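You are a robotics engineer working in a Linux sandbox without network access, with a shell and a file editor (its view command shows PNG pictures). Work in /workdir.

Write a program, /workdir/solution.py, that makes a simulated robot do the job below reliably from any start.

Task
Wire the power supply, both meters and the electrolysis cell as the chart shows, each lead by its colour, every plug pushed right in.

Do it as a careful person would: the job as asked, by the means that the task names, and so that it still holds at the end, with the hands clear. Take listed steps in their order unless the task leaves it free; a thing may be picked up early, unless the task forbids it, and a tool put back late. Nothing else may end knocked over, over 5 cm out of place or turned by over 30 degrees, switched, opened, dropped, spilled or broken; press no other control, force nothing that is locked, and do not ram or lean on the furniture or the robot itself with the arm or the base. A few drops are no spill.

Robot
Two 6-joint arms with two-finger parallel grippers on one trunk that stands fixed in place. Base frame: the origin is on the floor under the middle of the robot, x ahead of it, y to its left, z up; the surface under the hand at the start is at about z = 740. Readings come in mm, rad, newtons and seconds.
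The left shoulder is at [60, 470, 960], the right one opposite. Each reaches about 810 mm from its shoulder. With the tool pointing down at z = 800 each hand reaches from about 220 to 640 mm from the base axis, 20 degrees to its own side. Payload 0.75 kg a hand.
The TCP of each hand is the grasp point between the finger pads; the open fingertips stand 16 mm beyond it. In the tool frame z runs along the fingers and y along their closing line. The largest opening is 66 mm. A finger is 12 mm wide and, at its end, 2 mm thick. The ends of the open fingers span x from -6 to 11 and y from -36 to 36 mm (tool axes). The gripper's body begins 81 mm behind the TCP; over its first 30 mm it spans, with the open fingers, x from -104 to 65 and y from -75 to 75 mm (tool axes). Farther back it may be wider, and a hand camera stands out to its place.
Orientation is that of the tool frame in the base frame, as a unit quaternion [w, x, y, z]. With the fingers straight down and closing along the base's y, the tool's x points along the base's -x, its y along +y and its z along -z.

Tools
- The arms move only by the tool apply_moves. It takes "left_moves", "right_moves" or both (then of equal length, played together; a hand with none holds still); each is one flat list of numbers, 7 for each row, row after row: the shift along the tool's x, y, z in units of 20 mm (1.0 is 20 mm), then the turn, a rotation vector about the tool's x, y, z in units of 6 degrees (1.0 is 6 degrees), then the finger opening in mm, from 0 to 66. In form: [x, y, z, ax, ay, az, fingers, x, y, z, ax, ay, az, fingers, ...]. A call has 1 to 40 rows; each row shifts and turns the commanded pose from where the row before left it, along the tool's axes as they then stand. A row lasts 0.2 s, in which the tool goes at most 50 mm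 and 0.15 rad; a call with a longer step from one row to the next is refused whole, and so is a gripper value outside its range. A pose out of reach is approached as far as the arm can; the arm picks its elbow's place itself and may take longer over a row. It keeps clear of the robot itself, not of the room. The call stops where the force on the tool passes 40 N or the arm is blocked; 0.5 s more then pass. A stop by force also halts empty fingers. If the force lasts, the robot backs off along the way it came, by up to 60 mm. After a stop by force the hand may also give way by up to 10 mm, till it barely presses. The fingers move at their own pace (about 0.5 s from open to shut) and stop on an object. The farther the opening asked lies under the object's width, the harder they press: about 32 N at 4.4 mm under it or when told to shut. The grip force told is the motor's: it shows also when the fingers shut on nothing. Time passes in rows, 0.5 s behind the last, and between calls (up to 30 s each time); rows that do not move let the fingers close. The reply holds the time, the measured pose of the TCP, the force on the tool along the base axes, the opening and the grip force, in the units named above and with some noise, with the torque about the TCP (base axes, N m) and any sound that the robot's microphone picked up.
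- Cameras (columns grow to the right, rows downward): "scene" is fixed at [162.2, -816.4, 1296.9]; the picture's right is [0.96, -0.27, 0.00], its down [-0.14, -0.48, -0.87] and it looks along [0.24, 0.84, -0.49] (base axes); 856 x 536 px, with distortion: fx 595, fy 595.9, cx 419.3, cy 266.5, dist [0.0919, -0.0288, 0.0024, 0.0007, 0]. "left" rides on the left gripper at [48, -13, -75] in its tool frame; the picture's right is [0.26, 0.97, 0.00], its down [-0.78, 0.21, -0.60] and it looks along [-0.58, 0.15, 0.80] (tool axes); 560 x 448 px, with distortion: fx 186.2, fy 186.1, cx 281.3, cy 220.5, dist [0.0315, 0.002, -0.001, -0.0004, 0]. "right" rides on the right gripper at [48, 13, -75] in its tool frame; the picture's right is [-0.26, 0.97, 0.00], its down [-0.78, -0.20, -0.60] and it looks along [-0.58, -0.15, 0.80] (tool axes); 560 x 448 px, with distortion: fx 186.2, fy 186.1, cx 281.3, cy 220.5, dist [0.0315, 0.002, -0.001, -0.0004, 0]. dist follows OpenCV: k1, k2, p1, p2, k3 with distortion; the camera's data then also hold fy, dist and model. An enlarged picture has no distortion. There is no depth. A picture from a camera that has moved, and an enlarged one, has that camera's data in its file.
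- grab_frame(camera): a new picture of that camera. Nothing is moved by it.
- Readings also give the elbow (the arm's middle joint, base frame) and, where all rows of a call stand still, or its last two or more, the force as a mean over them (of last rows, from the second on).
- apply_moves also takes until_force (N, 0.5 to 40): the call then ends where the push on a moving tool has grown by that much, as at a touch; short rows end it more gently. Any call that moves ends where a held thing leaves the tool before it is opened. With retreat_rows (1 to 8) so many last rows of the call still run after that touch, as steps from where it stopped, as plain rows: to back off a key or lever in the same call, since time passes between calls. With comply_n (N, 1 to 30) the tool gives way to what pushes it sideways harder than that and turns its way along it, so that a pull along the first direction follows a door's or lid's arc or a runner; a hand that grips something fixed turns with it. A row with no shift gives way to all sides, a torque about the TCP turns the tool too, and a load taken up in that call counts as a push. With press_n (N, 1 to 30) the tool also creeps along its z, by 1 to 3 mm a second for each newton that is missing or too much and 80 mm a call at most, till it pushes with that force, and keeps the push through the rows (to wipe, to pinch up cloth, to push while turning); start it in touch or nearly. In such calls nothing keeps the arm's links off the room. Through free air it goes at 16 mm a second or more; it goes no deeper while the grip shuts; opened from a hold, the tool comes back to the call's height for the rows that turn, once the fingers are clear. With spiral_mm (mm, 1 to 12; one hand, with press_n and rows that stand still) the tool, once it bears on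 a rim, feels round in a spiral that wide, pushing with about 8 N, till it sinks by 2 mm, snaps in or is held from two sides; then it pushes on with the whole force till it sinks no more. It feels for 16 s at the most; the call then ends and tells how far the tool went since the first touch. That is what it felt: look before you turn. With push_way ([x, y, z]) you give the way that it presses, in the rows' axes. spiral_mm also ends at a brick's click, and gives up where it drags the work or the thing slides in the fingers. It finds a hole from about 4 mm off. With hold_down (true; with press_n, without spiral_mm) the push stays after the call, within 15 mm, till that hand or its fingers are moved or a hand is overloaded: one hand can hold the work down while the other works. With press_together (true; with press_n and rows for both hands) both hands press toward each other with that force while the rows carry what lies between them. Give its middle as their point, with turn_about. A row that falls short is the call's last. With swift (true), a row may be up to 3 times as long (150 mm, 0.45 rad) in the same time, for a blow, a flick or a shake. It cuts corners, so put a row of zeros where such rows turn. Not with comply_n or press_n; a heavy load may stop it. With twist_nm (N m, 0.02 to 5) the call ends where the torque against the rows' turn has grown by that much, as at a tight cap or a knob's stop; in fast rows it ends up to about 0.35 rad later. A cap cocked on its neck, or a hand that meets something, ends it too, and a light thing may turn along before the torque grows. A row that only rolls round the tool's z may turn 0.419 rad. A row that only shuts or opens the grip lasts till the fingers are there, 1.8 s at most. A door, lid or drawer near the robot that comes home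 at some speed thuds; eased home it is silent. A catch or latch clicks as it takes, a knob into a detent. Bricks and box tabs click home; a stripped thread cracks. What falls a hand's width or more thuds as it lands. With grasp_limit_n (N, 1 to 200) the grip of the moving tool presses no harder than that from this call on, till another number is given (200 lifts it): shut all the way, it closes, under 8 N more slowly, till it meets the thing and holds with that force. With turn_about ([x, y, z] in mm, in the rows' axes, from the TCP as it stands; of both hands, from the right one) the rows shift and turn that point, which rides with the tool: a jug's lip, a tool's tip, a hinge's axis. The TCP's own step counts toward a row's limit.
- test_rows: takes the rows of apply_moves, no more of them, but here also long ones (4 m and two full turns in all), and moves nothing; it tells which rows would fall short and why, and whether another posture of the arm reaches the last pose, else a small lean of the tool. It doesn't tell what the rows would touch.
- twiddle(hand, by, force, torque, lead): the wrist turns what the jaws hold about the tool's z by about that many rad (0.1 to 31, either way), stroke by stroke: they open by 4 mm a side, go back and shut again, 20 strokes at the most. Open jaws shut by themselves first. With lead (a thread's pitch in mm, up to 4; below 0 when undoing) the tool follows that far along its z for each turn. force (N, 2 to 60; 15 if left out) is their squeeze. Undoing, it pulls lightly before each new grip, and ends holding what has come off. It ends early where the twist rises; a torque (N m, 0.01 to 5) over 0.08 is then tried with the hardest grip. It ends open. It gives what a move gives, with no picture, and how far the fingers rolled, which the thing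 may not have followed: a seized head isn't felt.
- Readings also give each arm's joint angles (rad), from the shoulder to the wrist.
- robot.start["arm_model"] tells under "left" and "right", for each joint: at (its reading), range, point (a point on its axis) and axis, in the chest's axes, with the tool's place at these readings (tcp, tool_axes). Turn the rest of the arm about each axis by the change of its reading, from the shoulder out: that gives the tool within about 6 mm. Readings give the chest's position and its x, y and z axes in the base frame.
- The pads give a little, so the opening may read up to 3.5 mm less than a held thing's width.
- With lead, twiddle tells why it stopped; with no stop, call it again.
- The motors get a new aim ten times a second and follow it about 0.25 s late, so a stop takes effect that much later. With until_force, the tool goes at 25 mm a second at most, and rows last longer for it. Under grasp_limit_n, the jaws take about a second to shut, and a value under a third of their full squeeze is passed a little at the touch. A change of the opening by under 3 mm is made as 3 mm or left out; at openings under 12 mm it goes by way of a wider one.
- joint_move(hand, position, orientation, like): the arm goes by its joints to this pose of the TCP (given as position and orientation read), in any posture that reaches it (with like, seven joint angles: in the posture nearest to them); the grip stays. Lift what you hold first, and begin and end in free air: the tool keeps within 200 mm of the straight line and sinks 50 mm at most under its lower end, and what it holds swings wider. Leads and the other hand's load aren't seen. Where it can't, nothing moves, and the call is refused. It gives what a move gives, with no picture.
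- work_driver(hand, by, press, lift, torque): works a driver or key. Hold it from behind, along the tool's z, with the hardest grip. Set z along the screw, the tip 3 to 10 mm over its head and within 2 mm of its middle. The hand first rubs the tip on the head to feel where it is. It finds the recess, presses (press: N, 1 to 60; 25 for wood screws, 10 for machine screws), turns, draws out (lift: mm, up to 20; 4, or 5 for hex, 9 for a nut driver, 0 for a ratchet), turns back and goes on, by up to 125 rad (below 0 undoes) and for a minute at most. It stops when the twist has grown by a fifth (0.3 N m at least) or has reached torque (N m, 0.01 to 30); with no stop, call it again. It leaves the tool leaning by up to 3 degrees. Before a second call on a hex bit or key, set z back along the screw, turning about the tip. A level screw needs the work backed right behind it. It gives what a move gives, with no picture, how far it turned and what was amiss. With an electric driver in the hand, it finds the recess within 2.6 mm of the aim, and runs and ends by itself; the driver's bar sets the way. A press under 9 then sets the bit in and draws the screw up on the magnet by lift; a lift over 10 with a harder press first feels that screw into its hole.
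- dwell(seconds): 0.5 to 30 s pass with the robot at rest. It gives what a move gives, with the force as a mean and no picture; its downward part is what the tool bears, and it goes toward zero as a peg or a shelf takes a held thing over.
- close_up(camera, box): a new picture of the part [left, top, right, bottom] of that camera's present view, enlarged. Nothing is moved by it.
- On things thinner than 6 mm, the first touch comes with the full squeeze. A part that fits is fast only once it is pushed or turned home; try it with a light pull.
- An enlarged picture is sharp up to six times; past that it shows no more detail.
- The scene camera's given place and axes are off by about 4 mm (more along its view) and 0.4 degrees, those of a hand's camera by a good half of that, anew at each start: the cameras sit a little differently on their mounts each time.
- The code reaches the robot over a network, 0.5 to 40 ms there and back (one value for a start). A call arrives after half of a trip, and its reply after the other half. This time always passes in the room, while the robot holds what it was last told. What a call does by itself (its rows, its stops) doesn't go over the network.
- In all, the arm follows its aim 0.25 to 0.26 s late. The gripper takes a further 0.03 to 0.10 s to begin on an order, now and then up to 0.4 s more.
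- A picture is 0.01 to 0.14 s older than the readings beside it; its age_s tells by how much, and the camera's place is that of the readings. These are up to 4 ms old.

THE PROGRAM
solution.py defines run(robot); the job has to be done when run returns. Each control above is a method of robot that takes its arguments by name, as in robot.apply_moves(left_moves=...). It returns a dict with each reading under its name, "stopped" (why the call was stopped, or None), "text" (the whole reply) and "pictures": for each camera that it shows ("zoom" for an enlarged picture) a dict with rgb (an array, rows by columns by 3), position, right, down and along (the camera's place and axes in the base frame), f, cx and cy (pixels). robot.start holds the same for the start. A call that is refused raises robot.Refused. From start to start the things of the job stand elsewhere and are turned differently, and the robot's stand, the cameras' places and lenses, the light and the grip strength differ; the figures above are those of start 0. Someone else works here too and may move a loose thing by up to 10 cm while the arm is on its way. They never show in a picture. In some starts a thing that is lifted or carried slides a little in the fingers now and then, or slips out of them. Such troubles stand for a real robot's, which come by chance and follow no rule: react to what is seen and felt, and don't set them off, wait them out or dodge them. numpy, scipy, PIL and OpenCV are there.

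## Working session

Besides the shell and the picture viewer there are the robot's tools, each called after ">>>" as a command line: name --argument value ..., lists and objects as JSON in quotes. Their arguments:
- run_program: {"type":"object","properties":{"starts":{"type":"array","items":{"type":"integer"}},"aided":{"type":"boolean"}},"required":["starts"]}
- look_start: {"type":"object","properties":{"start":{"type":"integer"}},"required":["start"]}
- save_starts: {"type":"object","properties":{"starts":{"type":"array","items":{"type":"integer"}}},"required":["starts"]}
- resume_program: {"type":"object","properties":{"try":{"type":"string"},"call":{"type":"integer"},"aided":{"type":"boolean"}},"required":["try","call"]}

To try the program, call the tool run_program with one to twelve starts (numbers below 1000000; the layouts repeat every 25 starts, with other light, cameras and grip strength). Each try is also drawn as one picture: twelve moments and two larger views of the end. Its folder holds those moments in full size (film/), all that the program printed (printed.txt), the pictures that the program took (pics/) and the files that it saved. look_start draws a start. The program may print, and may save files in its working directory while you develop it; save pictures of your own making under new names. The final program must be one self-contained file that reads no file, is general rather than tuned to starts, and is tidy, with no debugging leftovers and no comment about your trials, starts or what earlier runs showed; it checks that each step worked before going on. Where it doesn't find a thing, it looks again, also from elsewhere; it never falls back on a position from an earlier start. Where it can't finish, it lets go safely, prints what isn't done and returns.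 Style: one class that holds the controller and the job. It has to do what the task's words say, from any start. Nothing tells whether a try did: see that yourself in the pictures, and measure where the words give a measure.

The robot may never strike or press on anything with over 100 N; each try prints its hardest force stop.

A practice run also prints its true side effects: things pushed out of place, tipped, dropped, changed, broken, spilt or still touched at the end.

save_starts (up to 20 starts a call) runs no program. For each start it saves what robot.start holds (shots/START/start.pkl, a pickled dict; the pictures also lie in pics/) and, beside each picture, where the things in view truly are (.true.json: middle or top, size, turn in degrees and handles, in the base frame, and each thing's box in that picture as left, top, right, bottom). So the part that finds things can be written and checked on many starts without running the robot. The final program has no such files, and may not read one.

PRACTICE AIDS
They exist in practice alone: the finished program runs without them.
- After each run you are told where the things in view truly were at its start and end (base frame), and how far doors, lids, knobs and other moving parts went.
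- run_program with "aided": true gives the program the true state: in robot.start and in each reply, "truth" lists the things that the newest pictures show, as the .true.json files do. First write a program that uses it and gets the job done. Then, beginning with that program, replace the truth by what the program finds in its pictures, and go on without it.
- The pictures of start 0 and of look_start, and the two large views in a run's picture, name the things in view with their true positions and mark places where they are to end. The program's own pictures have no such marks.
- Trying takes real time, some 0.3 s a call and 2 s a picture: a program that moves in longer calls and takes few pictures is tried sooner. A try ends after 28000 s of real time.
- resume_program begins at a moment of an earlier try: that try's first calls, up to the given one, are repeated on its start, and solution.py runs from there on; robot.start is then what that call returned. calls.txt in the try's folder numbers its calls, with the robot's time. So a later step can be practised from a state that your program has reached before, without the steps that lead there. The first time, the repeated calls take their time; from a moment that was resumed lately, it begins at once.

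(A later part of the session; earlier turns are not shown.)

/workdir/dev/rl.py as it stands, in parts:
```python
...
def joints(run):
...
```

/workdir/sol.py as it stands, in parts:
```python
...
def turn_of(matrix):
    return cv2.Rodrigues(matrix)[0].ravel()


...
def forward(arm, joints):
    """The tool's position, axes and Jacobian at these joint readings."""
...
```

```bash
cd /workdir && sed -n 800,1000p sol.py
```

```text
        arm.grip = OPEN
        for _ in range(4):
            self.travel(arm, pose(back=12, above=38))
            view = self.look_at(arm, [plug[0]], 42)
            found = find_plugs(view, colour, plug[0] - 50, plug[0] + 50, self.hidden(view))
            if not found:
                raise Trouble(f"the {colour} plug isn't where it was")
            before, plug = plug, min(found, key=lambda other: np.linalg.norm(other[0] - plug[0]))
            if np.linalg.norm(plug[0] - before[0]) < 12 and plug[1] @ before[1] > 0.98:
                break
        if not np.isfinite(self.strain(arm, pose())):
            raise Trouble(f"the {colour} plug can't be taken this way")
        self.move(arm, pose(above=28), pose(above=17), step=8)
        position, axes = pose(above=-10)
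        pressed = self.slide(arm, arm.pad, position + axes @ arm.pad, -UP, 3.0, 2.5)
        self.play(arm, [(arm.command[0] + pressed * UP, arm.command[1])])
        self.set_grip(arm, 0.0)
        position, axes = self.pose(arm)
        if not 8.5 < self.width(arm) < 12.5:
            raise Trouble(f"the fingers didn't close on the {colour} plug alone")
        direction = axes.T @ level(heading_of(np.cross(axes[:, 1], UP))) * sign
        arm.held = arm.pad - HANDLE * direction, direction
        self.move(arm, (position + 6 * UP, axes), (position + 22 * UP - 10 * plug[1] * sign, axes), step=10)

    def check_held(self, arm):
        if self.width(arm) < 7:
            raise Trouble("the plug slipped out of the fingers")

    def sight_held(self, arm, colour):
        """Measures how the plug sits in the fingers."""
        self.check_held(arm)
        position, axes = self.pose(arm)
        plug = position + axes @ arm.held[0], axes @ arm.held[1]
        view = self.look_at(arm, [plug[0] - 27 * plug[1], plug[0] + 20 * plug[1]], 10)
        near = np.sign(arm.camera.position[1])

        def visible(points):
            return (points[:, 0] < -17) | ((points[:, 0] > 3) & (points[:, 1] * near < 2))

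        start = best_start(view, colour, plug, np.arange(-8, 8.1, 1), np.arange(-3, 3.1, 0.75), [0])[1]
        plug, share = fit_plug(view, colour, plug, np.array([3, 2, 2, 0.015, 0.03]), start, visible)
        if share > 0.4:
            arm.held = axes.T @ (plug[0] - position), axes.T @ plug[1]
            arm.pad[1] = arm.held[0][1]

    def lay_down(self, arm, plug, tilt):
        self.travel(arm, self.grasp_pose(plug, tilt, arm.pad, above=30))
        self.move(arm, self.grasp_pose(plug, tilt, arm.pad, above=1), step=8, free=False)
        self.let_go(arm)

    def let_go(self, arm):
        self.set_grip(arm, OPEN)
        arm.held = None
        position, axes = self.pose(arm)
        self.move(arm, (position - 20 * axes[:, 2], axes), (position - 45 * axes[:, 2], axes), step=12)

    def depth(self, arm, socket):
        """How far the held plug's pin is in the socket, by the readings."""
        position, axes = self.pose(arm)
        mouth, inward = self.socket(socket)
        return (position + axes @ (arm.held[0] + TIP * arm.held[1]) - mouth) @ inward

    def insert(self, arm, colour, socket):
        """Brings the held plug to a socket and pushes it home."""
        cost, roll = self.plan_roll(arm, arm.held, socket)
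        if not np.isfinite(cost):
            raise Trouble("the socket is out of this arm's reach")

        def pose(depth, aside=0.0, above=0.0):
            middle, inward = self.plug_at(socket, depth)
            return self.carrying(arm.held, (middle + [0, aside, above] @ axes_along(inward), inward), roll)

        def advance(depth, step, give):
            mouth, inward = self.socket(socket)
            return self.slide(arm, arm.held[0] + TIP * arm.held[1], mouth + depth * inward, inward, step, give)

        self.travel(arm, pose(-36, -3 * arm.side, 25))
        self.move(arm, pose(-34, -3 * arm.side), pose(-26, -3 * arm.side), step=8)
        self.check_held(arm)
        if not self.sight_sockets(arm, [socket], 10, 0.2):
            raise Trouble(f"the socket of the {socket[0]} isn't where it was")
        for _ in range(4):
            self.move(arm, pose(-26), pose(-15), step=4)
            self.sight_held(arm, colour)
            self.sight_sockets(arm, [socket], 5, 0.2)
            advance(-5, 2.5, 8)
            self.sight_sockets(arm, [socket], 3, 0.2)
            advance(7, 2.0, 7)
            if self.depth(arm, socket) > 3:
                break
        else:
            return False
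        home = self.push(arm, socket, pose)
        self.loosen(socket[0], 8, 3, 0.04)
        return home

    def push(self, arm, socket, pose):
        """Pushes along the socket, rocking the plug so that it can't jam, till it snaps in."""
        axes = axes_along(self.socket(socket)[1])
        for force, rock in ((16, 3), (22, 5), (25, 7), (27, 8)):
            depth = self.depth(arm, socket)
            joints = self.joints_for(arm, pose(depth + 3), arm.joints)
            position, _, jacobian = forward(arm, joints)
            way = np.sign(np.linalg.solve(jacobian, np.r_[axes[0], 0, 0, 0]))
            lever = pose(0)[1] @ (arm.held[0] + 15 * arm.held[1])
            loads = [(0.5 * force, 0, 0), (force, 0, 0)]
            loads += [(force, rock * np.sin(angle), rock * np.cos(angle)) for angle in np.arange(8) * np.pi / 4]
            loads += [(force, 0, 0), (0.5 * force, 0, 0), (0.2 * force, 0, 0)]
            commands = []
            for load in np.array(loads) @ axes:
                torques = jacobian.T @ np.r_[load, np.cross(lever, load)]
                commands.append(self.aim(arm, joints + torques / STIFFNESS, way))
            self.play(arm, commands)
            if "snap" in self.heard:
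                break
        home = "snap" in self.heard
        self.move(arm, self.pose(arm), free=False)
        return home

    def check_plugged(self, arm, colour, socket):
        """Looks how deep the plug is in."""
        self.sight_device(arm, socket)
        home = self.plug_at(socket, PIN)
        view = self.look_at(arm, [home[0]], 32)
        start = best_start(view, colour, home, np.arange(-14, 4.1, 1), np.arange(-2, 2.1, 1), [0])[1]
        plug, share = fit_plug(view, colour, home, np.array([8, 1, 0.3, 0.03, 0.01]), start)
        return PIN + (plug[0] - home[0]) @ home[1], share

    # ---------------------------------------------------------------- the job

    def choose(self, plugs, sockets):
        """The plug and socket to join next, so that the lead is neither crossed nor squeezed."""
        mouths = [self.socket(socket)[0] for socket in sockets]
        if len(plugs) < 2:
            return plugs[0], sockets[np.argmin([np.linalg.norm(mouth - plugs[0][0]) for mouth in mouths])]
        plugs = sorted(plugs, key=lambda plug: -plug[0][1])
        ideal = np.linalg.norm(plugs[0][0] - plugs[1][0]) + 40
        first = np.argmin([abs(np.linalg.norm(mouths[end] - plugs[1 - end][0]) - ideal) for end in (0, 1)])
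        return plugs[first], sockets[first]

    def wire_one(self, colour, sockets):
        plug, socket = self.choose(self.search(colour, sockets), sockets)
        way = self.plan(plug, socket)
        if way is None:
            arm, tilt, sign, spot = self.plan_relay(plug, socket)
            self.take(arm, colour, plug, tilt, sign)
            self.lay_down(arm, spot, tilt)
            self.loose[colour] = [spot if other is plug else other for other in self.loose[colour]]
            return
        arm, tilt = way
        self.sight_device(arm, socket)
        self.take(arm, colour, plug, tilt)
        self.sight_held(arm, colour)
        self.loose[colour] = [other for other in self.loose[colour] if other is not plug]
        for _ in range(3):
            if self.insert(arm, colour, socket):
                self.let_go(arm)
                self.plugged[socket] = colour
                self.check_plugged(arm, colour, socket)
                return
            position, axes = self.pose(arm)
            self.move(arm, (position - 30 * self.socket(socket)[1], axes), step=5, free=False)
            self.sight_device(arm, socket)
        raise Trouble(f"the {colour} plug didn't go home")

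    def recover(self):
        """Lays down what a hand still holds, and opens the fingers."""
        for arm in self.arms:
            if arm.grip < OPEN:
                position, axes = self.pose(arm)
                if self.width(arm) > 7 and position[2] > TABLE + 30:
                    self.lay_down(arm, (np.array([position[0] - 60, position[1], PLUG_Z]), level(0)), 20)
                else:
                    self.let_go(arm)

    def run(self):
        try:
            self.survey()
            for colour, sockets in CHART.items():
                for _ in range(6):
                    unwired = [socket for socket in sockets if socket not in self.plugged]
                    if not unwired:
                        break
                    try:
                        self.wire_one(colour, unwired)
                    except Trouble as trouble:
                        print(f"Trying again: {trouble}.")
                        self.recover()
            for arm in self.arms:
                self.park(arm)
        except Trouble as trouble:
            print(f"Stopped: {trouble}.")
        for colour, sockets in CHART.items():
            for name, index in sockets:
                if (name, index) not in self.plugged:
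                    print(f"Not done: the {colour} lead isn't in socket {index + 1} of the {name}.")


def run(robot):
    Wiring(robot).run()
```

```bash
cd /workdir && ls runs/015_start0 | head -20; grep -v TEXT runs/015_start0/log.txt | cut -c1-230 | sed -n 1,150p
```

```text
calls.txt
film
film.png
log.pkl
log.txt
pics
printed.txt
snap.pkl
solution.py
[5 5s] survey_from left sup 528.6,269.8,-0.7 amm 539.1,86.5,-3.9 cel 0.0,0.0,0.0 vol 0.0,0.0,0.0 t[-0.  -0.   1.1] w[ 1.3 -1.1 -0.3]
[9 10s] survey_from left sup 530.3,266.8,-0.4 amm 541.5,81.7,-4.2 cel 541.7,-105.7,2.4 vol 0.0,0.0,0.0 t[-0.   0.2  2.1] w[ 0.7 -1.5 -0.8]
[13 13s] survey_from left sup 530.4,267.7,-0.6 amm 540.6,82.3,-4.1 cel 539.7,-105.0,2.3 vol 542.1,-303.4,-0.8 t[ 0.1 -0.7  3.5] w[ 0.7 -1.3 -1. ]
[18 20s] survey_from right sup 529.2,269.3,-0.6 amm 539.2,83.9,-4.1 cel 538.2,-103.3,2.3 vol 540.3,-301.6,-1.2 t[ 1.1 -1.8 -1. ] w[-1.2  0.7 -2.9]
[22 24s] survey_from right sup 525.7,272.6,-0.3 amm 536.8,87.4,-3.7 cel 536.8,-99.6,2.8 vol 540.1,-297.5,-0.7 t[ 4.2 -4.8 -2.3] w[-0.6  0.4 -1.6]
[26 27s] survey_from right sup 526.6,272.3,-0.4 amm 536.9,86.6,-3.8 cel 535.9,-100.5,2.5 vol 538.2,-298.3,-0.9 t[ 4.2 -4.5 -0.8] w[-0.7  1.8 -0.9]
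[30 34s] search blue [ 465.9 -392.8  745.4] h-16.6 p-0.3 true [459.0, -391.0, 746.0] h-16 p0 | [ 493.2 -296.3  745.3] h-16.1 p-0.4 true [487.0, -295.0, 746.0] h-16 p0
[32 38s] sight_sockets [(0, 1.0), (1, 1.0)] moved [-0.5  0.5  0.3] hand [ 0.5 -0.9 -0.2] now [ 537.6 -297.8   -0.6] true [ 533. -299.] 0 t[ 4.7 -5.4 -1. ] w[ 0.3  1.  -1.8]
   STOPPED 44 stopped in row 1 (right hand): the force on the tool passed its limit at 40 N (the readings are from after the stop); the commanded pose is now the measured one
[44 49s] set_grip 0.0 pad [ 455.4 -393.3  745.2] F [-0.4, 0.5, 1.8]
[45 50s] take right blue tilt 15 width 10.6 grip 32.0
[46 50s] sight_held [ 454.7 -393.7  768.5] h-15.9 p0.5 true [450.0, -393.0, 770.0] h-16 p1 change [ 0.4 -0.3 -0.4] [-0.1 -0.4 -0.5]
[48 54s] play tip [-25.7   1.3  -0. ] F [-4.7, -2.6, 1.2] w 10.6 true [481.0, -319.0, 777.0] h0 p1 true [ 533. -299.] 0
[49 54s] sight_sockets [(1, 0.85)] moved [-0.4 -0.5 -0. ] hand [0.4 1.  0.9] now [ 537.2 -298.3   -0.6] true [ 533. -299.] 0 t[ 5.1 -4.4 -0.1] w[ 0.7  1.1 -1.5]
[50 56s] play tip [-15.2  -0.4   0.1] F [-5.3, -1.1, 1.2] w 10.6 true [490.0, -323.0, 776.0] h-1 p1 true [ 533. -299.] 0
[51 56s] sight_held [ 494.8 -322.3  775.5] h-0.5 p0.2 true [490.0, -323.0, 776.0] h-1 p1 change [-0.1  0.   0.1] [ 0.  -0.3  0. ]
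[52 56s] sight_sockets [(1, 0.62)] moved [-0.1 -0.2 -0. ] hand [0.  0.2 0. ] now [ 537.1 -298.5   -0.7] true [ 533. -299.] 0 t[ 5.1 -4.1 -0. ] w[ 0.7  1.1 -1.6]
[53 56s] play tip [-12.4  -0.1  -0.7] F [-3.8, -0.1, 0.3] w 10.6 true [493.0, -322.0, 776.0] h-1 p1 true [ 533. -299.] 0
[54 57s] play tip [-10.9  -0.1  -0.5] F [-5.1, -1.6, 0.6] w 10.6 true [494.0, -323.0, 776.0] h-1 p1 true [ 533. -299.] 0
[55 58s] play tip [-6.8  0.1  0.5] F [-4.7, -2.4, 2.0] w 10.6 true [498.0, -322.0, 777.0] h-1 p1 true [ 533. -299.] 0
[56 59s] play tip [-5.   0.8 -0.4] F [-4.5, -0.8, 0.8] w 10.6 true [500.0, -322.0, 776.0] h-1 p1 true [ 533. -299.] 0
[57 59s] sight_sockets [(1, 0.67)] moved [0.2 0.  0. ] hand [-0.3  0.1 -0. ] now [ 537.3 -298.5   -0.6] true [ 533. -299.] 0 t[ 4.8 -4.1 -0. ] w[ 0.8  1.  -1.5]
[58 59s] play tip [-2.9  0.2 -0.4] F [-5.5, -1.3, 2.1] w 10.6 true [503.0, -322.0, 776.0] h-1 p1 true [ 533. -299.] 0
[59 60s] play tip [-1.4  0.1  0.8] F [-4.8, -1.9, 2.0] w 10.6 true [504.0, -322.0, 777.0] h-1 p1 true [ 533. -299.] 0
[60 61s] play tip [ 0.3  0.  -0.1] F [-4.6, -1.9, 0.4] w 10.6 true [506.0, -323.0, 776.0] h-1 p1 true [ 533. -299.] 0
[61 62s] play tip [ 1.8 -0.3 -0.7] F [-4.7, -3.4, 0.4] w 10.6 true [508.0, -323.0, 776.0] h0 p1 true [ 533. -299.] 0
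[62 62s] play tip [ 3.5 -0.3 -1.6] F [-6.3, -1.7, 0.9] w 10.6 true [509.0, -323.0, 775.0] h0 p0 true [ 533. -299.] 0
[63 63s] play tip [ 4.3 -0.3 -1.6] F [-7.0, -2.1, -0.1] w 10.6 true [510.0, -323.0, 775.0] h0 p0 true [ 533. -299.] 0
[64 64s] play tip [ 4.9 -0.3 -1.7] F [-7.9, -2.9, 0.2] w 10.6 true [510.0, -323.0, 775.0] h-1 p0 true [ 533. -299.] 0
[65 64s] play tip [ 4.9 -0.3 -1.8] F [-9.0, -3.4, -1.4] w 10.6 true [510.0, -323.0, 775.0] h-1 p0 true [ 533. -299.] 0
[66 65s] play tip [ 6.8 -2.2 -0.8] F [-10.7, -4.3, -0.2] w 10.6 true [512.0, -324.0, 776.0] h-1 p-1 true [ 534. -301.] 1
[67 68s] play tip [13.6 -1.   0.5] F [0.4, 0.7, -1.8] w 10.6 true [519.0, -324.0, 776.0] h-1 p0 true [ 536. -300.] 0
[68 71s] play tip [19.3 -1.   0.1] F [-4.7, -0.1, 0.7] w 10.6 true [525.0, -324.0, 776.0] h0 p-2 true [ 536. -300.] 0
[69 72s] play tip [19.3 -0.8  0. ] F [-5.2, -2.0, 0.5] w 10.6 true [525.0, -324.0, 776.0] h0 p-2 true [ 536. -300.] 0
[69 72s] insert blue ('voltmeter', 1) -> True roll 0
[70 74s] play tip [19.2 -1.5 -0.1] F [-3.7, -1.6, -0.1] w 23.6 true [525.0, -324.0, 775.0] h0 p0 true [ 536. -300.] 0
[73 77s] sight_sockets [(0, 1.0), (1, 0.76)] moved [2.  0.4 0.6] hand [ 0.  -0.1 -0.6] now [ 539.3 -298.1   -0. ] true [ 536. -300.] 0 t[ 4.8 -4.1 -0.7] w[ 0.2  1.3 -2. ]
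[74 77s] check_plugged [16.1  1. ] true [525.0, -324.0, 775.0] h0 p0
[76 80s] search blue [ 493.1 -294.   745.2] h-31.2 p-0.4 true [488.0, -292.0, 746.0] h-32 p0
[78 84s] sight_sockets [(2, 1.0), (3, 1.0)] moved [-0.2  0.2  0. ] hand [ 0.7 -0.2 -0.6] now [ 534.9 -100.7    2.4] true [ 531.1 -104.1] 3 t[ 5.6 -4.4 -1.2] w[-0.1  1.5 -1.7]
[89 95s] set_grip 0.0 pad [ 486.9 -284.1  746.7] F [-4.3, -2.5, 2.3]
[90 96s] take right blue tilt 25 width 10.6 grip 32.4
[91 96s] sight_held [ 486.3 -281.9  766.8] h-32.1 p-0.5 true [481.0, -284.0, 768.0] h-32 p0 change [ 1.3 -0.4  2. ] [0.  0.3 0.1]
[93 101s] play tip [-24.9   2.   -1.1] F [-3.4, -3.0, 2.3] w 10.6 true [482.0, -170.0, 776.0] h3 p0 true [ 531.1 -104.1] 3
[94 101s] sight_sockets [(3, 0.71)] moved [-0.3  0.1 -0. ] hand [ 0.7 -0.4  0.6] now [ 534.6 -100.6    2.4] true [ 531.1 -104.1] 3 t[ 6.3 -4.8 -0.6] w[-0.1  1.4 -1.9]
[95 102s] play tip [-15.2   0.2   0.6] F [-5.1, -3.8, 1.7] w 10.6 true [491.0, -171.0, 777.0] h3 p0 true [ 531.1 -104.1] 3
[96 102s] sight_held [ 495.9 -167.5  775.7] h2.6 p0.1 true [491.0, -171.0, 777.0] h3 p0 change [-0.4  0.6  0.7] [ 0.  -0.4  0.1]
[97 102s] sight_sockets [(3, 0.6)] moved [-0.   0.1  0. ] hand [ 0.1 -0.2 -0.1] now [ 534.6 -100.5    2.4] true [ 531.1 -104.1] 3 t[ 6.4 -4.9 -0.7] w[-0.   1.4 -1.8]
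[98 103s] play tip [-12.7   0.3   0.2] F [-3.8, -3.7, 1.1] w 10.6 true [493.0, -171.0, 777.0] h3 p0 true [ 531.1 -104.1] 3
[99 104s] play tip [-9.7 -0.3 -1.4] F [-4.0, -4.4, 1.3] w 10.6 true [496.0, -171.0, 775.0] h3 p0 true [ 531.1 -104.1] 3
[100 105s] play tip [-7.4  0.4  0.6] F [-4.2, -3.7, 0.7] w 10.6 true [498.0, -171.0, 777.0] h3 p0 true [ 531.1 -104.1] 3
[101 105s] play tip [-4.3  0.5  0.2] F [-4.8, -4.6, 0.3] w 10.6 true [501.0, -170.0, 777.0] h3 p0 true [ 531.1 -104.1] 3
[102 105s] sight_sockets [(3, 0.5)] moved [ 0.  -0.1 -0. ] hand [-0.1  0.1  0.1] now [ 534.6 -100.5    2.4] true [ 531.1 -104.1] 3 t[ 6.4 -4.8 -0.6] w[ 0.   1.4 -1.8]
[103 106s] play tip [-2.7  0.  -0.2] F [-4.1, -3.7, 0.4] w 10.6 true [503.0, -171.0, 776.0] h3 p0 true [ 531.1 -104.1] 3
[104 107s] play tip [-1.2  0.2  0.4] F [-5.5, -4.4, 0.6] w 10.6 true [504.0, -171.0, 777.0] h3 p0 true [ 531.1 -104.1] 3
[105 108s] play tip [-0.   0.7 -0.4] F [-5.1, -3.9, 1.7] w 10.6 true [505.0, -170.0, 776.0] h3 p0 true [ 531.1 -104.1] 3
[106 108s] play tip [ 2.5  0.5 -1.4] F [-4.4, -3.7, 0.8] w 10.6 true [508.0, -170.0, 775.0] h3 p0 true [ 531.1 -104.1] 3
[107 109s] play tip [ 3.9  0.1 -1. ] F [-5.9, -4.1, 1.7] w 10.6 true [509.0, -171.0, 775.0] h3 p0 true [ 531.1 -104.1] 3
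[108 110s] play tip [ 4.4  0.  -1.2] F [-5.5, -4.5, 0.2] w 10.6 true [510.0, -171.0, 775.0] h3 p0 true [ 531.1 -104.1] 3
[109 110s] play tip [ 4.8 -0.2 -1.2] F [-6.3, -5.1, -0.5] w 10.6 true [510.0, -171.0, 775.0] h3 p-1 true [ 531.1 -104.1] 3
[110 111s] play tip [ 5.  -0.2 -1.2] F [-8.1, -4.2, -1.4] w 10.6 true [510.0, -171.0, 776.0] h3 p-1 true [ 531.1 -104.1] 3
[111 112s] play tip [ 6.9 -0.2 -1.3] F [-8.6, -5.4, -0.5] w 10.6 true [512.0, -170.0, 776.0] h3 p-1 true [ 531.1 -104.1] 3
[112 115s] play tip [11.9 -1.1 -0.1] F [-4.3, 0.4, 0.5] w 10.6 true [517.0, -171.0, 776.0] h3 p-2 true [ 531.1 -104.1] 3
[113 118s] play tip [14.2 -0.9 -0.4] F [-13.5, -7.3, 4.0] w 10.6 true [519.0, -171.0, 776.0] h3 p-3 true [ 531.1 -104.1] 3
   STOPPED 114 stopped in row 11 (right hand): the arm was blocked; the commanded pose is now the measured one
[114 121s] play tip [18.8 -0.8 -0.7] F [-1.1, -0.4, 0.2] w 10.6 true [524.0, -171.0, 775.0] h4 p-1 true [ 531.1 -104.1] 3
[115 122s] play tip [18.6 -0.8 -0.4] F [0.4, 0.2, -5.0] w 10.6 true [524.0, -171.0, 776.0] h4 p-1 true [ 531.1 -104.1] 3
[115 122s] insert blue ('cell', 3) -> True roll 0
[116 123s] play tip [18.8 -0.6 -0.2] F [-2.1, -2.1, 0.0] w 23.6 true [524.0, -171.0, 775.0] h3 p0 true [ 531.1 -104.1] 3
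[119 127s] sight_sockets [(2, 1.0), (3, 0.76)] moved [ 1.2 -1.1  0. ] hand [ 0.   0.1 -0.3] now [ 535.8 -101.6    2.4] true [ 531.1 -104.1] 3 t[ 6.4 -4.7 -0.9] w[ 0.1  1.6 -1.6]
[120 127s] check_plugged [16.3  0.9] true [524.0, -171.0, 775.0] h3 p0
[122 129s] search green [461.7 -44.1 745.4] h-9.5 p-0.3 true [458.0, -44.0, 746.0] h-9 p0 | [ 445.  -152.8  745.4] h-10.4 p-0.3 true [442.0, -153.0, 746.0] h-9 p0
[124 133s] sight_sockets [(0, 1.0), (1, 1.0), (2, 1.0)] moved [-0.5  0.1  0.2] hand [ 0.4 -0.2 -0.6] now [ 535.3 -101.6    2.6] true [ 531.1 -104.1] 3 t[ 6.7 -4.8 -1.5] w[-0.1  2.1 -1.2]
[136 145s] set_grip 0.0 pad [454.4 -40.5 747.8] F [3.8, 6.6, 5.5]
[137 146s] take right green tilt 25 width 10.4 grip 32.2
[138 146s] sight_held [451.5 -42.  763.3] h-8.7 p0.3 true [447.0, -45.0, 764.0] h-9 p1 change [ 0.7 -0.4  1.1] [ 0.3 -0.5  0.6]
[140 150s] play tip [-24.5   2.8   3.4] F [-3.6, -5.3, 1.6] w 10.4 true [478.0, -78.0, 780.0] h3 p1 true [ 531.1 -104.1] 3
[141 150s] sight_sockets [(1, 0.67)] moved [ 0.5  0.2 -0.1] hand [-0.3 -0.2  1. ] now [ 535.8 -101.3    2.6] true [ 531.1 -104.1] 3 t[ 6.4 -5.  -0.5] w[ 0.1  1.6 -1.4]
[142 152s] play tip [-15.3   1.5   1.2] F [-4.3, -5.3, 1.9] w 10.4 true [488.0, -79.0, 776.0] h3 p0 true [ 531.1 -104.1] 3
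[143 152s] sight_held [492.8 -75.7 776.1] h2.9 p0.1 true [488.0, -79.0, 776.0] h3 p0 change [-0.2  0.1  0.8] [-0.1 -0.1 -0.2]
[144 152s] sight_sockets [(1, 0.68)] moved [-0.   0.1  0.1] hand [ 0.1 -0.2 -0.3] now [ 535.8 -101.2    2.6] true [ 531.1 -104.1] 3 t[ 6.5 -5.2 -0.8] w[ 0.2  1.6 -1.3]
[145 152s] play tip [-11.8  -0.3   0.3] F [-5.2, -5.8, 0.7] w 10.4 true [491.0, -80.0, 776.0] h3 p0 true [ 531.1 -104.1] 3
[146 153s] play tip [-9.5  0.9 -0.5] F [-5.0, -5.2, 1.1] w 10.4 true [493.0, -79.0, 775.0] h3 p0 true [ 531.1 -104.1] 3
[147 154s] play tip [-7.3  0.6  0.3] F [-4.7, -5.9, 1.6] w 10.4 true [495.0, -79.0, 776.0] h3 p0 true [ 531.1 -104.1] 3
[148 155s] play tip [-3.4 -0.4 -1.3] F [-5.0, -5.9, 1.6] w 10.4 true [499.0, -80.0, 775.0] h3 p0 true [ 531.1 -104.1] 3
[149 155s] sight_sockets [(1, 0.56)] moved [ 0.5 -0.3 -0.2] hand [-0.4  0.5 -0.1] now [ 536.3 -101.6    2.4] true [ 531.1 -104.1] 3 t[ 6.1 -4.7 -0.8] w[ 0.3  1.4 -1.5]
[150 156s] play tip [-2.4  0.3 -0. ] F [-4.3, -5.3, 1.8] w 10.4 true [501.0, -80.0, 776.0] h3 p0 true [ 531.1 -104.1] 3
[151 156s] play tip [-0.2 -0.2  0.5] F [-5.2, -5.6, 0.5] w 10.4 true [503.0, -80.0, 776.0] h3 p0 true [ 531.1 -104.1] 3
[152 157s] play tip [ 0.7 -0.   0.1] F [-5.2, -5.8, 0.8] w 10.4 true [504.0, -80.0, 776.0] h3 p0 true [ 531.1 -104.1] 3
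[153 158s] play tip [ 1.3  0.6 -0.5] F [-5.3, -6.4, 1.2] w 10.4 true [505.0, -79.0, 775.0] h3 p0 true [ 531.1 -104.1] 3
[154 158s] play tip [ 2.6  0.4 -0.7] F [-5.4, -5.3, 0.7] w 10.4 true [506.0, -79.0, 775.0] h3 p0 true [ 531.1 -104.1] 3
[155 159s] play tip [ 3.   0.4 -0.8] F [-6.4, -6.5, 0.7] w 10.4 true [507.0, -79.0, 775.0] h3 p0 true [ 531.1 -104.1] 3
[156 160s] play tip [ 3.8  0.4 -1. ] F [-8.4, -7.8, 0.9] w 10.4 true [507.0, -79.0, 775.0] h3 p0 true [ 531.1 -104.1] 3
[157 161s] play tip [ 4.6  0.2 -1.3] F [-9.5, -9.1, 3.3] w 10.4 true [508.0, -79.0, 775.0] h3 p0 true [ 531.1 -104.1] 3
[158 161s] play tip [ 5.1  0.3 -1.2] F [-11.9, -9.1, 3.4] w 10.4 true [509.0, -79.0, 775.0] h3 p-1 true [ 531.1 -104.1] 3
[159 162s] play tip [ 5.1  0.4 -1.1] F [-11.6, -9.8, 0.9] w 10.4 true [509.0, -79.0, 775.0] h3 p-1 true [ 531.1 -104.1] 3
[160 165s] play tip [11.5  1.9  1.1] F [-2.4, -0.3, -3.3] w 10.4 true [515.0, -77.0, 776.0] h4 p-3 true [ 533.  -102.1] 2
   STOPPED 161 stopped in row 10 (right hand): the arm was blocked; the commanded pose is now the measured one
[161 168s] play tip [15.9  4.1  1.3] F [2.3, 1.6, 2.1] w 10.6 true [519.0, -75.0, 776.0] h3 p-3 true [ 536. -100.] 0
   STOPPED 162 stopped in row 6 (right hand): the arm was blocked; the commanded pose is now the measured one
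[162 169s] play tip [16.   4.   0.9] F [0.6, 1.5, 1.6] w 10.4 true [519.0, -75.0, 776.0] h3 p-3 true [ 536. -100.] 0
   STOPPED 163 stopped in row 6 (right hand): the arm was blocked; the commanded pose is now the measured one
[163 171s] play tip [16.2  4.1  0.7] F [0.4, 1.3, 4.2] w 10.4 true [519.0, -74.0, 776.0] h3 p-3 true [ 536. -100.] 0
[164 172s] play tip [16.   4.1  0.7] F [-0.7, -0.3, 0.6] w 10.4 true [519.0, -74.0, 776.0] h3 p-3 true [ 536. -100.] 0
[164 172s] insert green ('cell', 1) -> False roll 0
[165 174s] play tip [-14.7   5.6   0.6] F [5.3, 7.4, -3.8] w 10.4 true [488.0, -74.0, 776.0] h4 p-3 true [ 533.  -103.1] 2
[167 175s] sight_sockets [(0, 1.0), (1, 0.68), (2, 1.0)] moved [ 0.3  1.1 -1.1] hand [ 0.1 -0.2 -0.6] now [ 536.6 -100.5    1.2] true [ 533.  -103.1] 2 t[ 6.2 -4.9 -1.5] w[ 0.1  1.9 -1.3]
[169 178s] play tip [-27.7   2.7  -0.2] F [-4.1, -5.4, 1.6] w 10.4 true [477.0, -76.0, 776.0] h3 p-2 true [ 533.  -103.1] 2
[170 178s] sight_sockets [(1, 0.68)] moved [ 0.7  0.2 -0.1] hand [-0.1  0.   0.5] now [ 537.3 -100.3    1.2] true [ 533.  -103.1] 2 t[ 6.1 -4.9 -1. ] w[ 0.2  1.4 -1.5]
[171 180s] play tip [-14.7   0.2   0. ] F [-4.8, -5.5, 1.4] w 10.4 true [490.0, -77.0, 775.0] h2 p-3 true [ 533.  -103.1] 2
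[172 180s] sight_held [495.7 -75.2 774. ] h1.9 p-1.6 true [490.0, -77.0, 775.0] h2 p-3 change [ 0.1 -0.3  1.6] [-0.3  1.6 -0.6]
[173 180s] sight_sockets [(1, 0.62)] moved [-0.1  0.2  0.1] hand [ 0.  -0.2  0.1] now [ 537.2 -100.1    1.3] true [ 533.  -103.1] 2 t[ 6.1 -5.1 -0.9] w[ 0.3  1.5 -1.3]
[174 181s] play tip [-11.5   1.4  -0.2] F [-4.9, -4.9, 0.4] w 10.6 true [493.0, -76.0, 777.0] h2 p-3 true [ 533.  -103.1] 2
[175 182s] play tip [-8.9  0.1  0.6] F [-4.8, -5.9, 0.8] w 10.6 true [495.0, -77.0, 778.0] h2 p-3 true [ 533.  -103.1] 2
[176 182s] play tip [-6.8  0.   0.2] F [-4.3, -5.3, 1.4] w 10.6 true [497.0, -77.0, 778.0] h2 p-3 true [ 533.  -103.1] 2
[177 183s] play tip [-4.6  0.3 -0.4] F [-4.9, -5.5, 1.3] w 10.6 true [499.0, -77.0, 777.0] h2 p-3 true [ 533.  -103.1] 2
[178 183s] sight_sockets [(1, 0.53)] moved [ 0.6 -0.  -0.1] hand [-0.2  0.1 -0.1] now [ 537.7 -100.1    1.2] true [ 533.  -103.1] 2 t[ 5.9 -4.9 -1. ] w[ 0.4  1.3 -1.2]
[179 184s] play tip [-3.3 -0.5 -0.2] F [-5.5, -5.6, 0.9] w 10.6 true [501.0, -78.0, 777.0] h2 p-3 true [ 533.  -103.1] 2
[180 185s] play tip [-0.9 -0.7 -0.3] F [-4.9, -5.6, 1.1] w 10.6 true [504.0, -78.0, 777.0] h2 p-3 true [ 533.  -103.1] 2
[181 185s] play tip [ 0.4  0.8 -0.7] F [-4.8, -5.8, 1.4] w 10.6 true [505.0, -76.0, 777.0] h2 p-3 true [ 533.  -103.1] 2
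[182 186s] play tip [ 2.   0.5 -0.9] F [-5.5, -6.0, 1.2] w 10.6 true [507.0, -77.0, 777.0] h2 p-3 true [ 533.  -103.1] 2
[183 187s] play tip [ 2.8 -0.2 -0.9] F [-5.9, -6.3, 1.2] w 10.6 true [508.0, -77.0, 777.0] h3 p-3 true [ 533.  -103.1] 2
[184 188s] play tip [ 4.  -0.3 -1.2] F [-6.9, -6.7, 0.6] w 10.6 true [509.0, -77.0, 777.0] h3 p-3 true [ 533.  -103.1] 2
[185 188s] play tip [ 4.7 -0.1 -1.4] F [-9.0, -8.3, 0.6] w 10.6 true [510.0, -77.0, 777.0] h2 p-3 true [ 533.  -103.1] 2
[186 189s] play tip [ 5.2 -0.1 -1.5] F [-10.7, -9.0, 0.8] w 10.6 true [510.0, -77.0, 777.0] h2 p-4 true [ 533.  -103.1] 2
[187 190s] play tip [ 5.6 -0.1 -1.5] F [-10.7, -9.5, 0.3] w 10.6 true [510.0, -77.0, 777.0] h2 p-4 true [ 533.  -103.1] 2
[188 190s] play tip [ 6.1 -0.1 -1.5] F [-12.6, -11.0, 1.8] w 10.6 true [511.0, -77.0, 777.0] h2 p-4 true [ 533.  -103.1] 2
[189 194s] play tip [13.6  2.   0.2] F [-3.8, -3.3, -1.6] w 10.6 true [518.0, -75.0, 776.0] h3 p-3 true [ 536. -100.] 0
   STOPPED 190 stopped in row 10 (right hand): the arm was blocked; the commanded pose is now the measured one
[190 196s] play tip [14.3  2.4 -0.3] F [-0.4, 0.2, 4.2] w 10.6 true [518.0, -74.0, 776.0] h1 p-3 true [ 536. -100.] 0
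   STOPPED 191 stopped in row 6 (right hand): the arm was blocked; the commanded pose is now the measured one
[191 198s] play tip [14.8  2.4 -0.1] F [2.7, 3.4, -1.2] w 10.6 true [519.0, -74.0, 776.0] h1 p-3 true [ 536. -100.] 0
   STOPPED 192 stopped in row 6 (right hand): the arm was blocked; the commanded pose is now the measured one
[192 199s] play tip [15.2  2.3 -0.3] F [-0.9, 1.1, 3.8] w 10.6 true [519.0, -74.0, 776.0] h1 p-3 true [ 536. -100.] 0
[193 200s] play tip [15.   2.3 -0.2] F [-2.8, -3.6, -2.1] w 10.6 true [519.0, -74.0, 776.0] h1 p-3 true [ 536. -100.] 0
[193 200s] insert green ('cell', 1) -> False roll 0
[194 202s] play tip [-14.6   3.6  -1.6] F [5.1, 6.8, -2.9] w 10.6 true [490.0, -74.0, 775.0] h1 p-3 true [ 534. -102.] 1
[196 203s] sight_sockets [(0, 1.0), (1, 0.56), (2, 1.0)] moved [ 0.2  0.4 -0.5] hand [-0.  -0.1 -0.7] now [537.9 -99.7   0.7] true [ 534. -102.] 1 t[ 5.8 -5.  -1.7] w[ 0.2  1.8 -1.1]
[198 207s] play tip [-26.6   3.9  -0.2] F [-4.4, -6.1, 2.4] w 10.6 true [479.0, -73.0, 777.0] h1 p-2 true [ 534. -102.] 1
[199 207s] sight_sockets [(1, 0.81)] moved [-0.2  0.3 -0.2] hand [ 0.  -0.1  0.8] now [537.7 -99.4   0.6] true [ 534. -102.] 1 t[ 5.8 -5.1 -0.9] w[ 0.3  1.5 -1.5]
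[200 208s] play tip [-15.6   0.2   0.7] F [-4.8, -6.6, 1.7] w 10.6 true [490.0, -76.0, 777.0] h1 p-2 true [ 534. -102.] 1
[201 208s] sight_held [495.5 -73.9 775.5] h0.7 p-0.8 true [490.0, -76.0, 777.0] h1 p-2 change [-0.3 -0.3  0.8] [-0.   1.1 -0.1]
[202 208s] sight_sockets [(1, 0.6)] moved [-0.2 -0.1 -0.1] hand [ 0.   0.1 -0.1] now [537.6 -99.6   0.5] true [ 534. -102.] 1 t[ 5.9 -5.1 -1. ] w[ 0.3  1.6 -1.5]
[203 209s] play tip [-12.2  -1.3  -0.5] F [-4.7, -7.0, 1.4] w 10.6 true [492.0, -78.0, 777.0] h1 p-3 true [ 534. -102.] 1
[204 210s] play tip [-9.6  0.  -0.6] F [-4.6, -5.6, 1.2] w 10.6 true [495.0, -76.0, 777.0] h1 p-3 true [ 534. -102.] 1
[205 211s] play tip [-7.8  1.7  0.7] F [-5.1, -6.3, 1.4] w 10.6 true [496.0, -75.0, 778.0] h1 p-3 true [ 534. -102.] 1
[206 211s] play tip [-4.8 -1.3 -0.8] F [-4.9, -6.6, 1.4] w 10.6 true [499.0, -77.0, 777.0] h1 p-3 true [ 534. -102.] 1
[207 211s] sight_sockets [(1, 0.49)] moved [ 0.5 -0.1 -0.1] hand [-0.2  0.2 -0.1] now [538.  -99.7   0.4] true [ 534. -102.] 1 t[ 5.7 -4.9 -1.1] w[ 0.4  1.5 -1.5]
[208 212s] play tip [-2.4  1.1 -0. ] F [-3.8, -5.8, 1.0] w 10.6 true [502.0, -75.0, 778.0] h1 p-3 true [ 534. -102.] 1
[209 213s] play tip [-0.7 -0.2 -0. ] F [-5.1, -5.9, 0.9] w 10.6 true [504.0, -77.0, 777.0] h1 p-3 true [ 534. -102.] 1
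```

```bash
cd /workdir && grep -v TEXT runs/015_start0/log.txt | cut -c1-200 | sed -n 151,200p; python3 dev/rl.py 015 3 500 230 232 236 141 149 222 2>&1 | tail -3; grep -n close_up runs/015_start0/calls.txt | tail -12
```

```text
[210 214s] play tip [ 0.6  0.4 -0.6] F [-4.5, -5.7, 0.8] w 10.6 true [505.0, -76.0, 777.0] h1 p-3 true [ 534. -102.] 1
[211 214s] play tip [ 2.6  0.7 -0.2] F [-6.3, -6.7, 0.8] w 10.6 true [507.0, -75.0, 777.0] h1 p-3 true [ 534. -102.] 1
[212 215s] play tip [ 4.5 -0.1 -1. ] F [-5.5, -5.6, 0.5] w 10.6 true [509.0, -76.0, 776.0] h1 p-3 true [ 534. -102.] 1
[213 216s] play tip [ 5.   0.  -1.2] F [-7.5, -7.2, 1.4] w 10.6 true [510.0, -76.0, 776.0] h1 p-3 true [ 534. -102.] 1
[214 216s] play tip [ 5.7 -0.1 -1.7] F [-10.7, -8.8, 2.1] w 10.6 true [511.0, -76.0, 776.0] h1 p-3 true [ 534. -102.] 1
[215 217s] play tip [ 5.9 -0.1 -1.7] F [-10.8, -9.7, 2.6] w 10.6 true [511.0, -76.0, 776.0] h1 p-3 true [ 534. -102.] 1
[216 218s] play tip [ 6.  -0.1 -1.6] F [-11.9, -9.7, 2.2] w 10.6 true [511.0, -76.0, 777.0] h1 p-3 true [ 534. -102.] 1
[217 219s] play tip [ 6.4 -0.1 -1.5] F [-12.1, -11.0, 2.9] w 10.6 true [511.0, -76.0, 777.0] h1 p-4 true [ 534. -102.] 1
[218 222s] play tip [14.8  1.4 -0.8] F [2.3, 6.1, 2.2] w 10.6 true [519.0, -75.0, 776.0] h1 p-1 true [ 536. -100.] 0
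   STOPPED 219 stopped in row 10 (right hand): the arm was blocked; the commanded pose is now the measured one
[219 224s] play tip [18.4  1.6 -1.3] F [-1.0, -0.2, 3.0] w 10.6 true [523.0, -75.0, 776.0] h1 p-2 true [ 536. -100.] 0
   STOPPED 220 stopped in row 6 (right hand): the arm was blocked; the commanded pose is now the measured one
[220 226s] play tip [19.5  1.2 -0.9] F [1.8, 2.1, -1.7] w 10.6 true [524.0, -75.0, 776.0] h1 p-2 true [ 535. -101.] 0
[221 227s] play tip [19.5  1.1 -0.9] F [-6.5, -7.6, -2.7] w 10.6 true [524.0, -75.0, 776.0] h1 p-3 true [ 535. -101.] 0
[221 227s] insert green ('cell', 1) -> True roll 0
[222 228s] play tip [21.9  2.2  0.8] F [-1.6, -3.4, -0.7] w 23.6 true [524.0, -75.0, 775.0] h0 p0 true [ 535. -101.] 0
[225 232s] sight_sockets [(0, 1.0), (1, 0.76), (2, 1.0)] moved [ 0.8  0.8 -1. ] hand [-0.  -0.2 -0.2] now [538.9 -98.8  -0.5] true [ 535. -101.] 0 t[ 5.7 -5.1 -1.3] w[ 0.1  1.8 -1.3]
[226 232s] check_plugged [15.9  0.9] true [524.0, -75.0, 775.0] h0 p0
[228 234s] search green [ 444.5 -168.8  745.7] h174.7 p0.2 true [454.0, -170.0, 746.0] h-6 p0
[228 234s] plan_relay right tilt 25 sign -1 [ 437.6 -184.7  746. ] h-97.0 p-0.0
[232] TROUBLE the green plug isn't where it was
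[234 254s] search green [ 444.2 -169.2  745.6] h175.4 p0.3 true [454.0, -170.0, 746.0] h-6 p0
[234 254s] plan_relay right tilt 25 sign -1 [ 437.8 -185.1  746. ] h-96.2 p-0.0
[238] TROUBLE the green plug isn't where it was
[240 273s] search green [ 444.6 -169.3  745.6] h175.6 p0.3 true [454.0, -170.0, 746.0] h-6 p0
[240 273s] plan_relay right tilt 25 sign -1 [ 437.8 -185.2  746. ] h-96.1 p-0.0
[244] TROUBLE the green plug isn't where it was
Traceback (most recent call last):
  File "solution.py", line 1036, in g
    try: r=f(w,*a,**k)
           ~^^^^^^^^^^
  File "solution.py", line 945, in wire_one
    self.take(arm, colour, plug, tilt, sign)
    ~~~~~~~~~^^^^^^^^^^^^^^^^^^^^^^^^^^^^^^^
  File "solution.py", line 1036, in g
    try: r=f(w,*a,**k)
           ~^^^^^^^^^^
  File "solution.py", line 806, in take
    raise Trouble(f"the {colour} plug isn't where it was")
<run_path>.Trouble: the green plug isn't where it was

During handling of the above exception, another exception occurred:

Traceback (most recent call last):
  File "solution.py", line 1072, in run
    try: w=Wiring(r); w.run(); _P('END',len(w.plugged),'real',round(_tm.time()-t))
                      ~~~~~^^
  File "solution.py", line 984, in run
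    self.wire_one(colour, unwired)
    ~~~~~~~~~~~~~^^^^^^^^^^^^^^^^^
KeyError: 222
207:207 211.4 s close_up
225:225 231.5 s close_up
226:226 231.8 s close_up
228:228 234.2 s close_up
230:230 239.5 s close_up
232:232 246.6 s close_up
234:234 253.8 s close_up
236:236 258.4 s close_up
238:238 265.6 s close_up
240:240 273.0 s close_up
242:242 278.3 s close_up
244:244 285.5 s close_up
```

```bash
cd /workdir && python3 dev/rl.py 015 3 520 228 230 232 141 149 226
```

```text
(no output)
```

View /workdir/v/m.png

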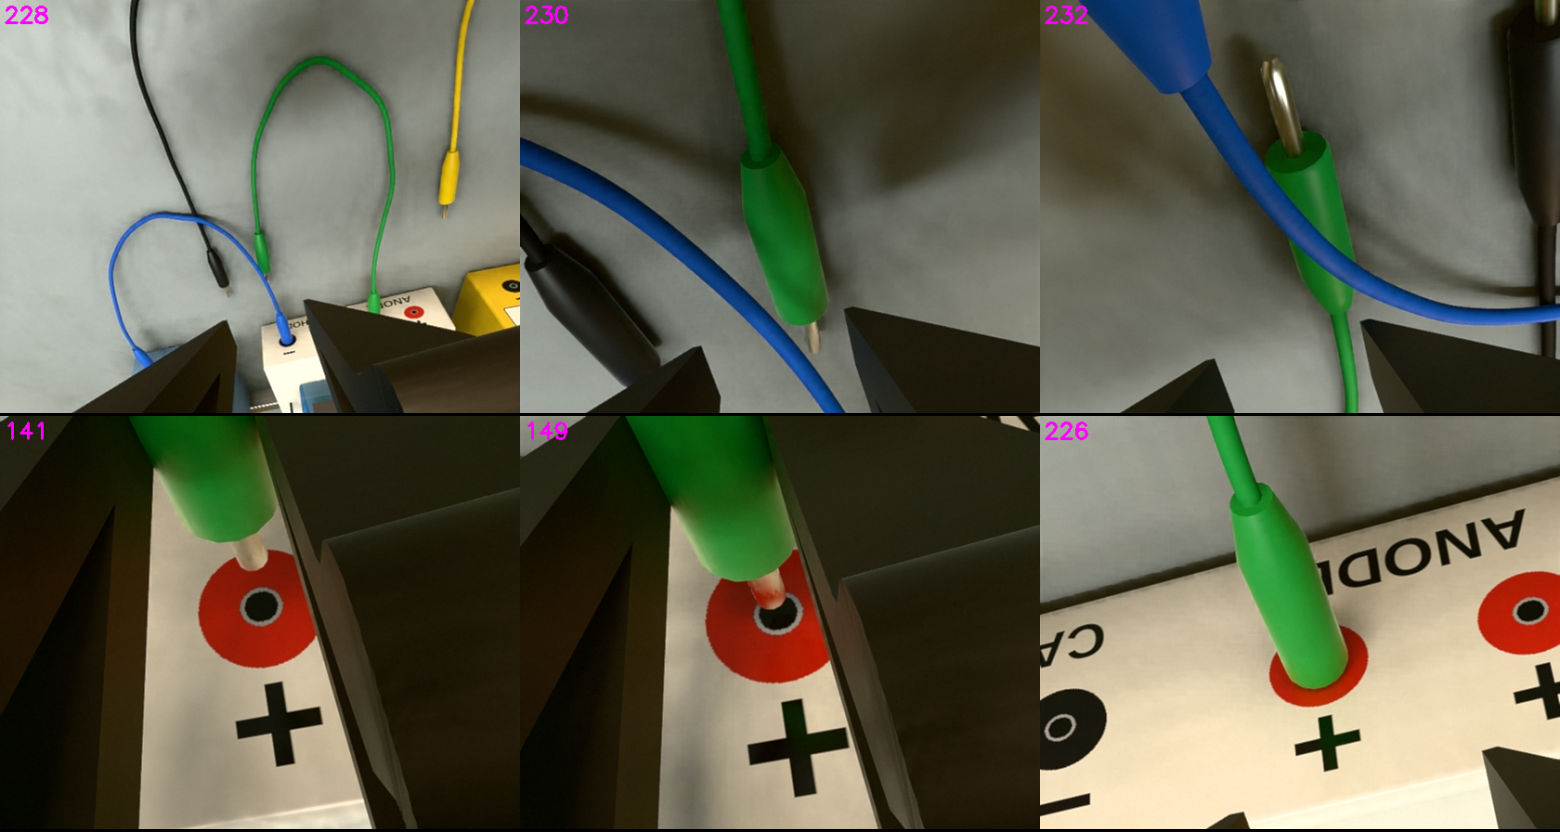

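```bash
cd /workdir && cat > dev/t6.py <<'E'
import sys; sys.path[:0]=['/workdir/dev']
from rl import *
J=joints('015')
for i in (67,68,112,113,114,160,161,162,189,190,218,219,220):
    r=J[i]; p,R=forward(r.arm,r.q)[:2]
    d=np.array([q[0]-p for q in r.path]); a=np.array([np.degrees(turn_of(q[1]@R.T)) for q in r.path])
    print(i,len(d),'stop' if r.o['stopped'] else '    ','dist',np.linalg.norm(d,axis=1).round(0),'row2',d[1],a[1], 'snap' if 'snap' in r.o['text'] else '')
print(J[114].o['text'][:900])
E
python3 dev/t6.py; ls runs; grep -c . runs/015_start0/calls.txt; sed -n 160,163p runs/015_start0/calls.txt | cut -c1-200
```

```text
67 13      dist [11. 24. 28. 24. 20. 18. 21. 27. 31. 31. 24. 11.  3.] row2 [ 17.1 -11.9  12.2] [ 0.3 -2.4 -1.2] 
68 13      dist [17. 35. 42. 35. 29. 24. 30. 41. 48. 47. 35. 17.  6.] row2 [ 24.8 -17.4  17.8] [ 0.6 -3.8 -2.2] snap
112 13      dist [19. 39. 42. 35. 30. 30. 37. 45. 49. 48. 39. 19.  7.] row2 [ 28.5 -23.5  12.5] [ 0.7 -2.1 -2.3] 
113 13      dist [28. 57. 62. 51. 42. 42. 53. 67. 74. 72. 57. 28. 12.] row2 [ 41.5 -34.1  17.7] [ 1.  -3.5 -3.7] 
114 13 stop dist [31. 63. 71. 56. 44. 42. 58. 78. 88. 85. 63. 31. 12.] row2 [ 44.5 -39.9  21.1] [ 1.1 -3.3 -4.4] snap
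160 13      dist [27. 56. 58. 49. 44. 46. 54. 63. 68. 66. 56. 27. 10.] row2 [ 40.  -37.3  10. ] [ 0.1 -1.9 -4.7] 
161 13 stop dist [ 41.  81.  85.  70.  61.  64.  79.  95. 102.  98.  81.  41.  18.] row2 [ 57.  -55.8  15.1] [-0.6 -2.6 -5.4] 
162 14 stop dist [ 25.  50.  96. 102.  81.  68.  71.  92. 114. 125. 120.  96.  50.  23.] row2 [ 37.5 -32.3   7.2] [-0.  -1.7 -3.1] 
189 13      dist [27. 56. 58. 49. 44. 46. 55. 64. 69. 66. 56. 27. 10.] row2 [ 39.1 -39.4   8.8] [ 0.  -2.1 -4.6] 
190 13 stop dist [ 44.  85.  89.  74.  65.  68.  82.  98. 106. 102.  85.  44.  19.] row2 [ 60.9 -57.   14.1] [ 0.1 -3.4 -5.4] 
218 13      dist [27. 57. 59. 51. 45. 47. 56. 65. 69. 67. 57. 27. 10.] row2 [ 39.7 -39.9   9.8] [-0.3 -1.5 -4.5] 
219 13 stop dist [ 42.  84.  88.  73.  64.  67.  82.  97. 105. 101.  84.  42.  18.] row2 [ 59.5 -57.3  15. ] [ 0.1 -3.  -6.3] 
220 14 stop dist [ 24.  50.  97. 104.  83.  70.  74.  94. 116. 127. 121.  97.  50.  22.] row2 [ 37.7 -31.8   6.7] [ 0.1 -1.6 -3.9] snap
clock: 120.8
left_position: [298.1, 382.4, 975.3]
left_orientation: [0.083, -0.014, 0.996, -0.017]
left_ft_force: [-0.2, 0.3, 0.5]
left_wrist_torque: [-0.01, 0.02, 0.01]
left_gripper_width: 65.9
left_finger_force: 0.1
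left_joint angles: [0.377, -0.417, 0.0, 2.279, -0.035, 1.114, 0.417]
left_elbow: [-1.9, 495.0, 1257.8]
right_position: [511.5, -163.2, 790.6]
right_orientation: [0.229, -0.041, 0.972, 0.0]
right_ft_force: [-1.1, -0.4, 0.2]
right_wrist_torque: [0.1, -0.11, 0.0]
right_gripper_width: 10.6
right_finger_force: 32.4
right_joint angles: [0.696, 0.686, 0.0, 1.548, -0.51, 0.59, 0.993]
right_elbow: [241.0, -318.2, 1154.2]
right joints allow a turn about the tool's z of: [2.094, -4.014]
chest position: [-0.0, 0.1, 960.0]
chest axes: [[1.0, -0.0001, 0.0001], [0.0001, 1.0, 0.0], [-0.0001, 0.0, 1.0]]
heard: snap
stops so far: 2, the hardest at 40 N
stopped in row 11 (right hand): the arm
003_start0
004_start0
004_start2
004_start7
005_start0
006_start0
007_start0
008_start0
009_start0
010_start0
011_start0
012_start0
013_start0
014_start0
015_start0
244
160 165.2 s apply_moves
161 167.6 s apply_moves
162 169.2 s apply_moves
163 170.8 s apply_moves
```

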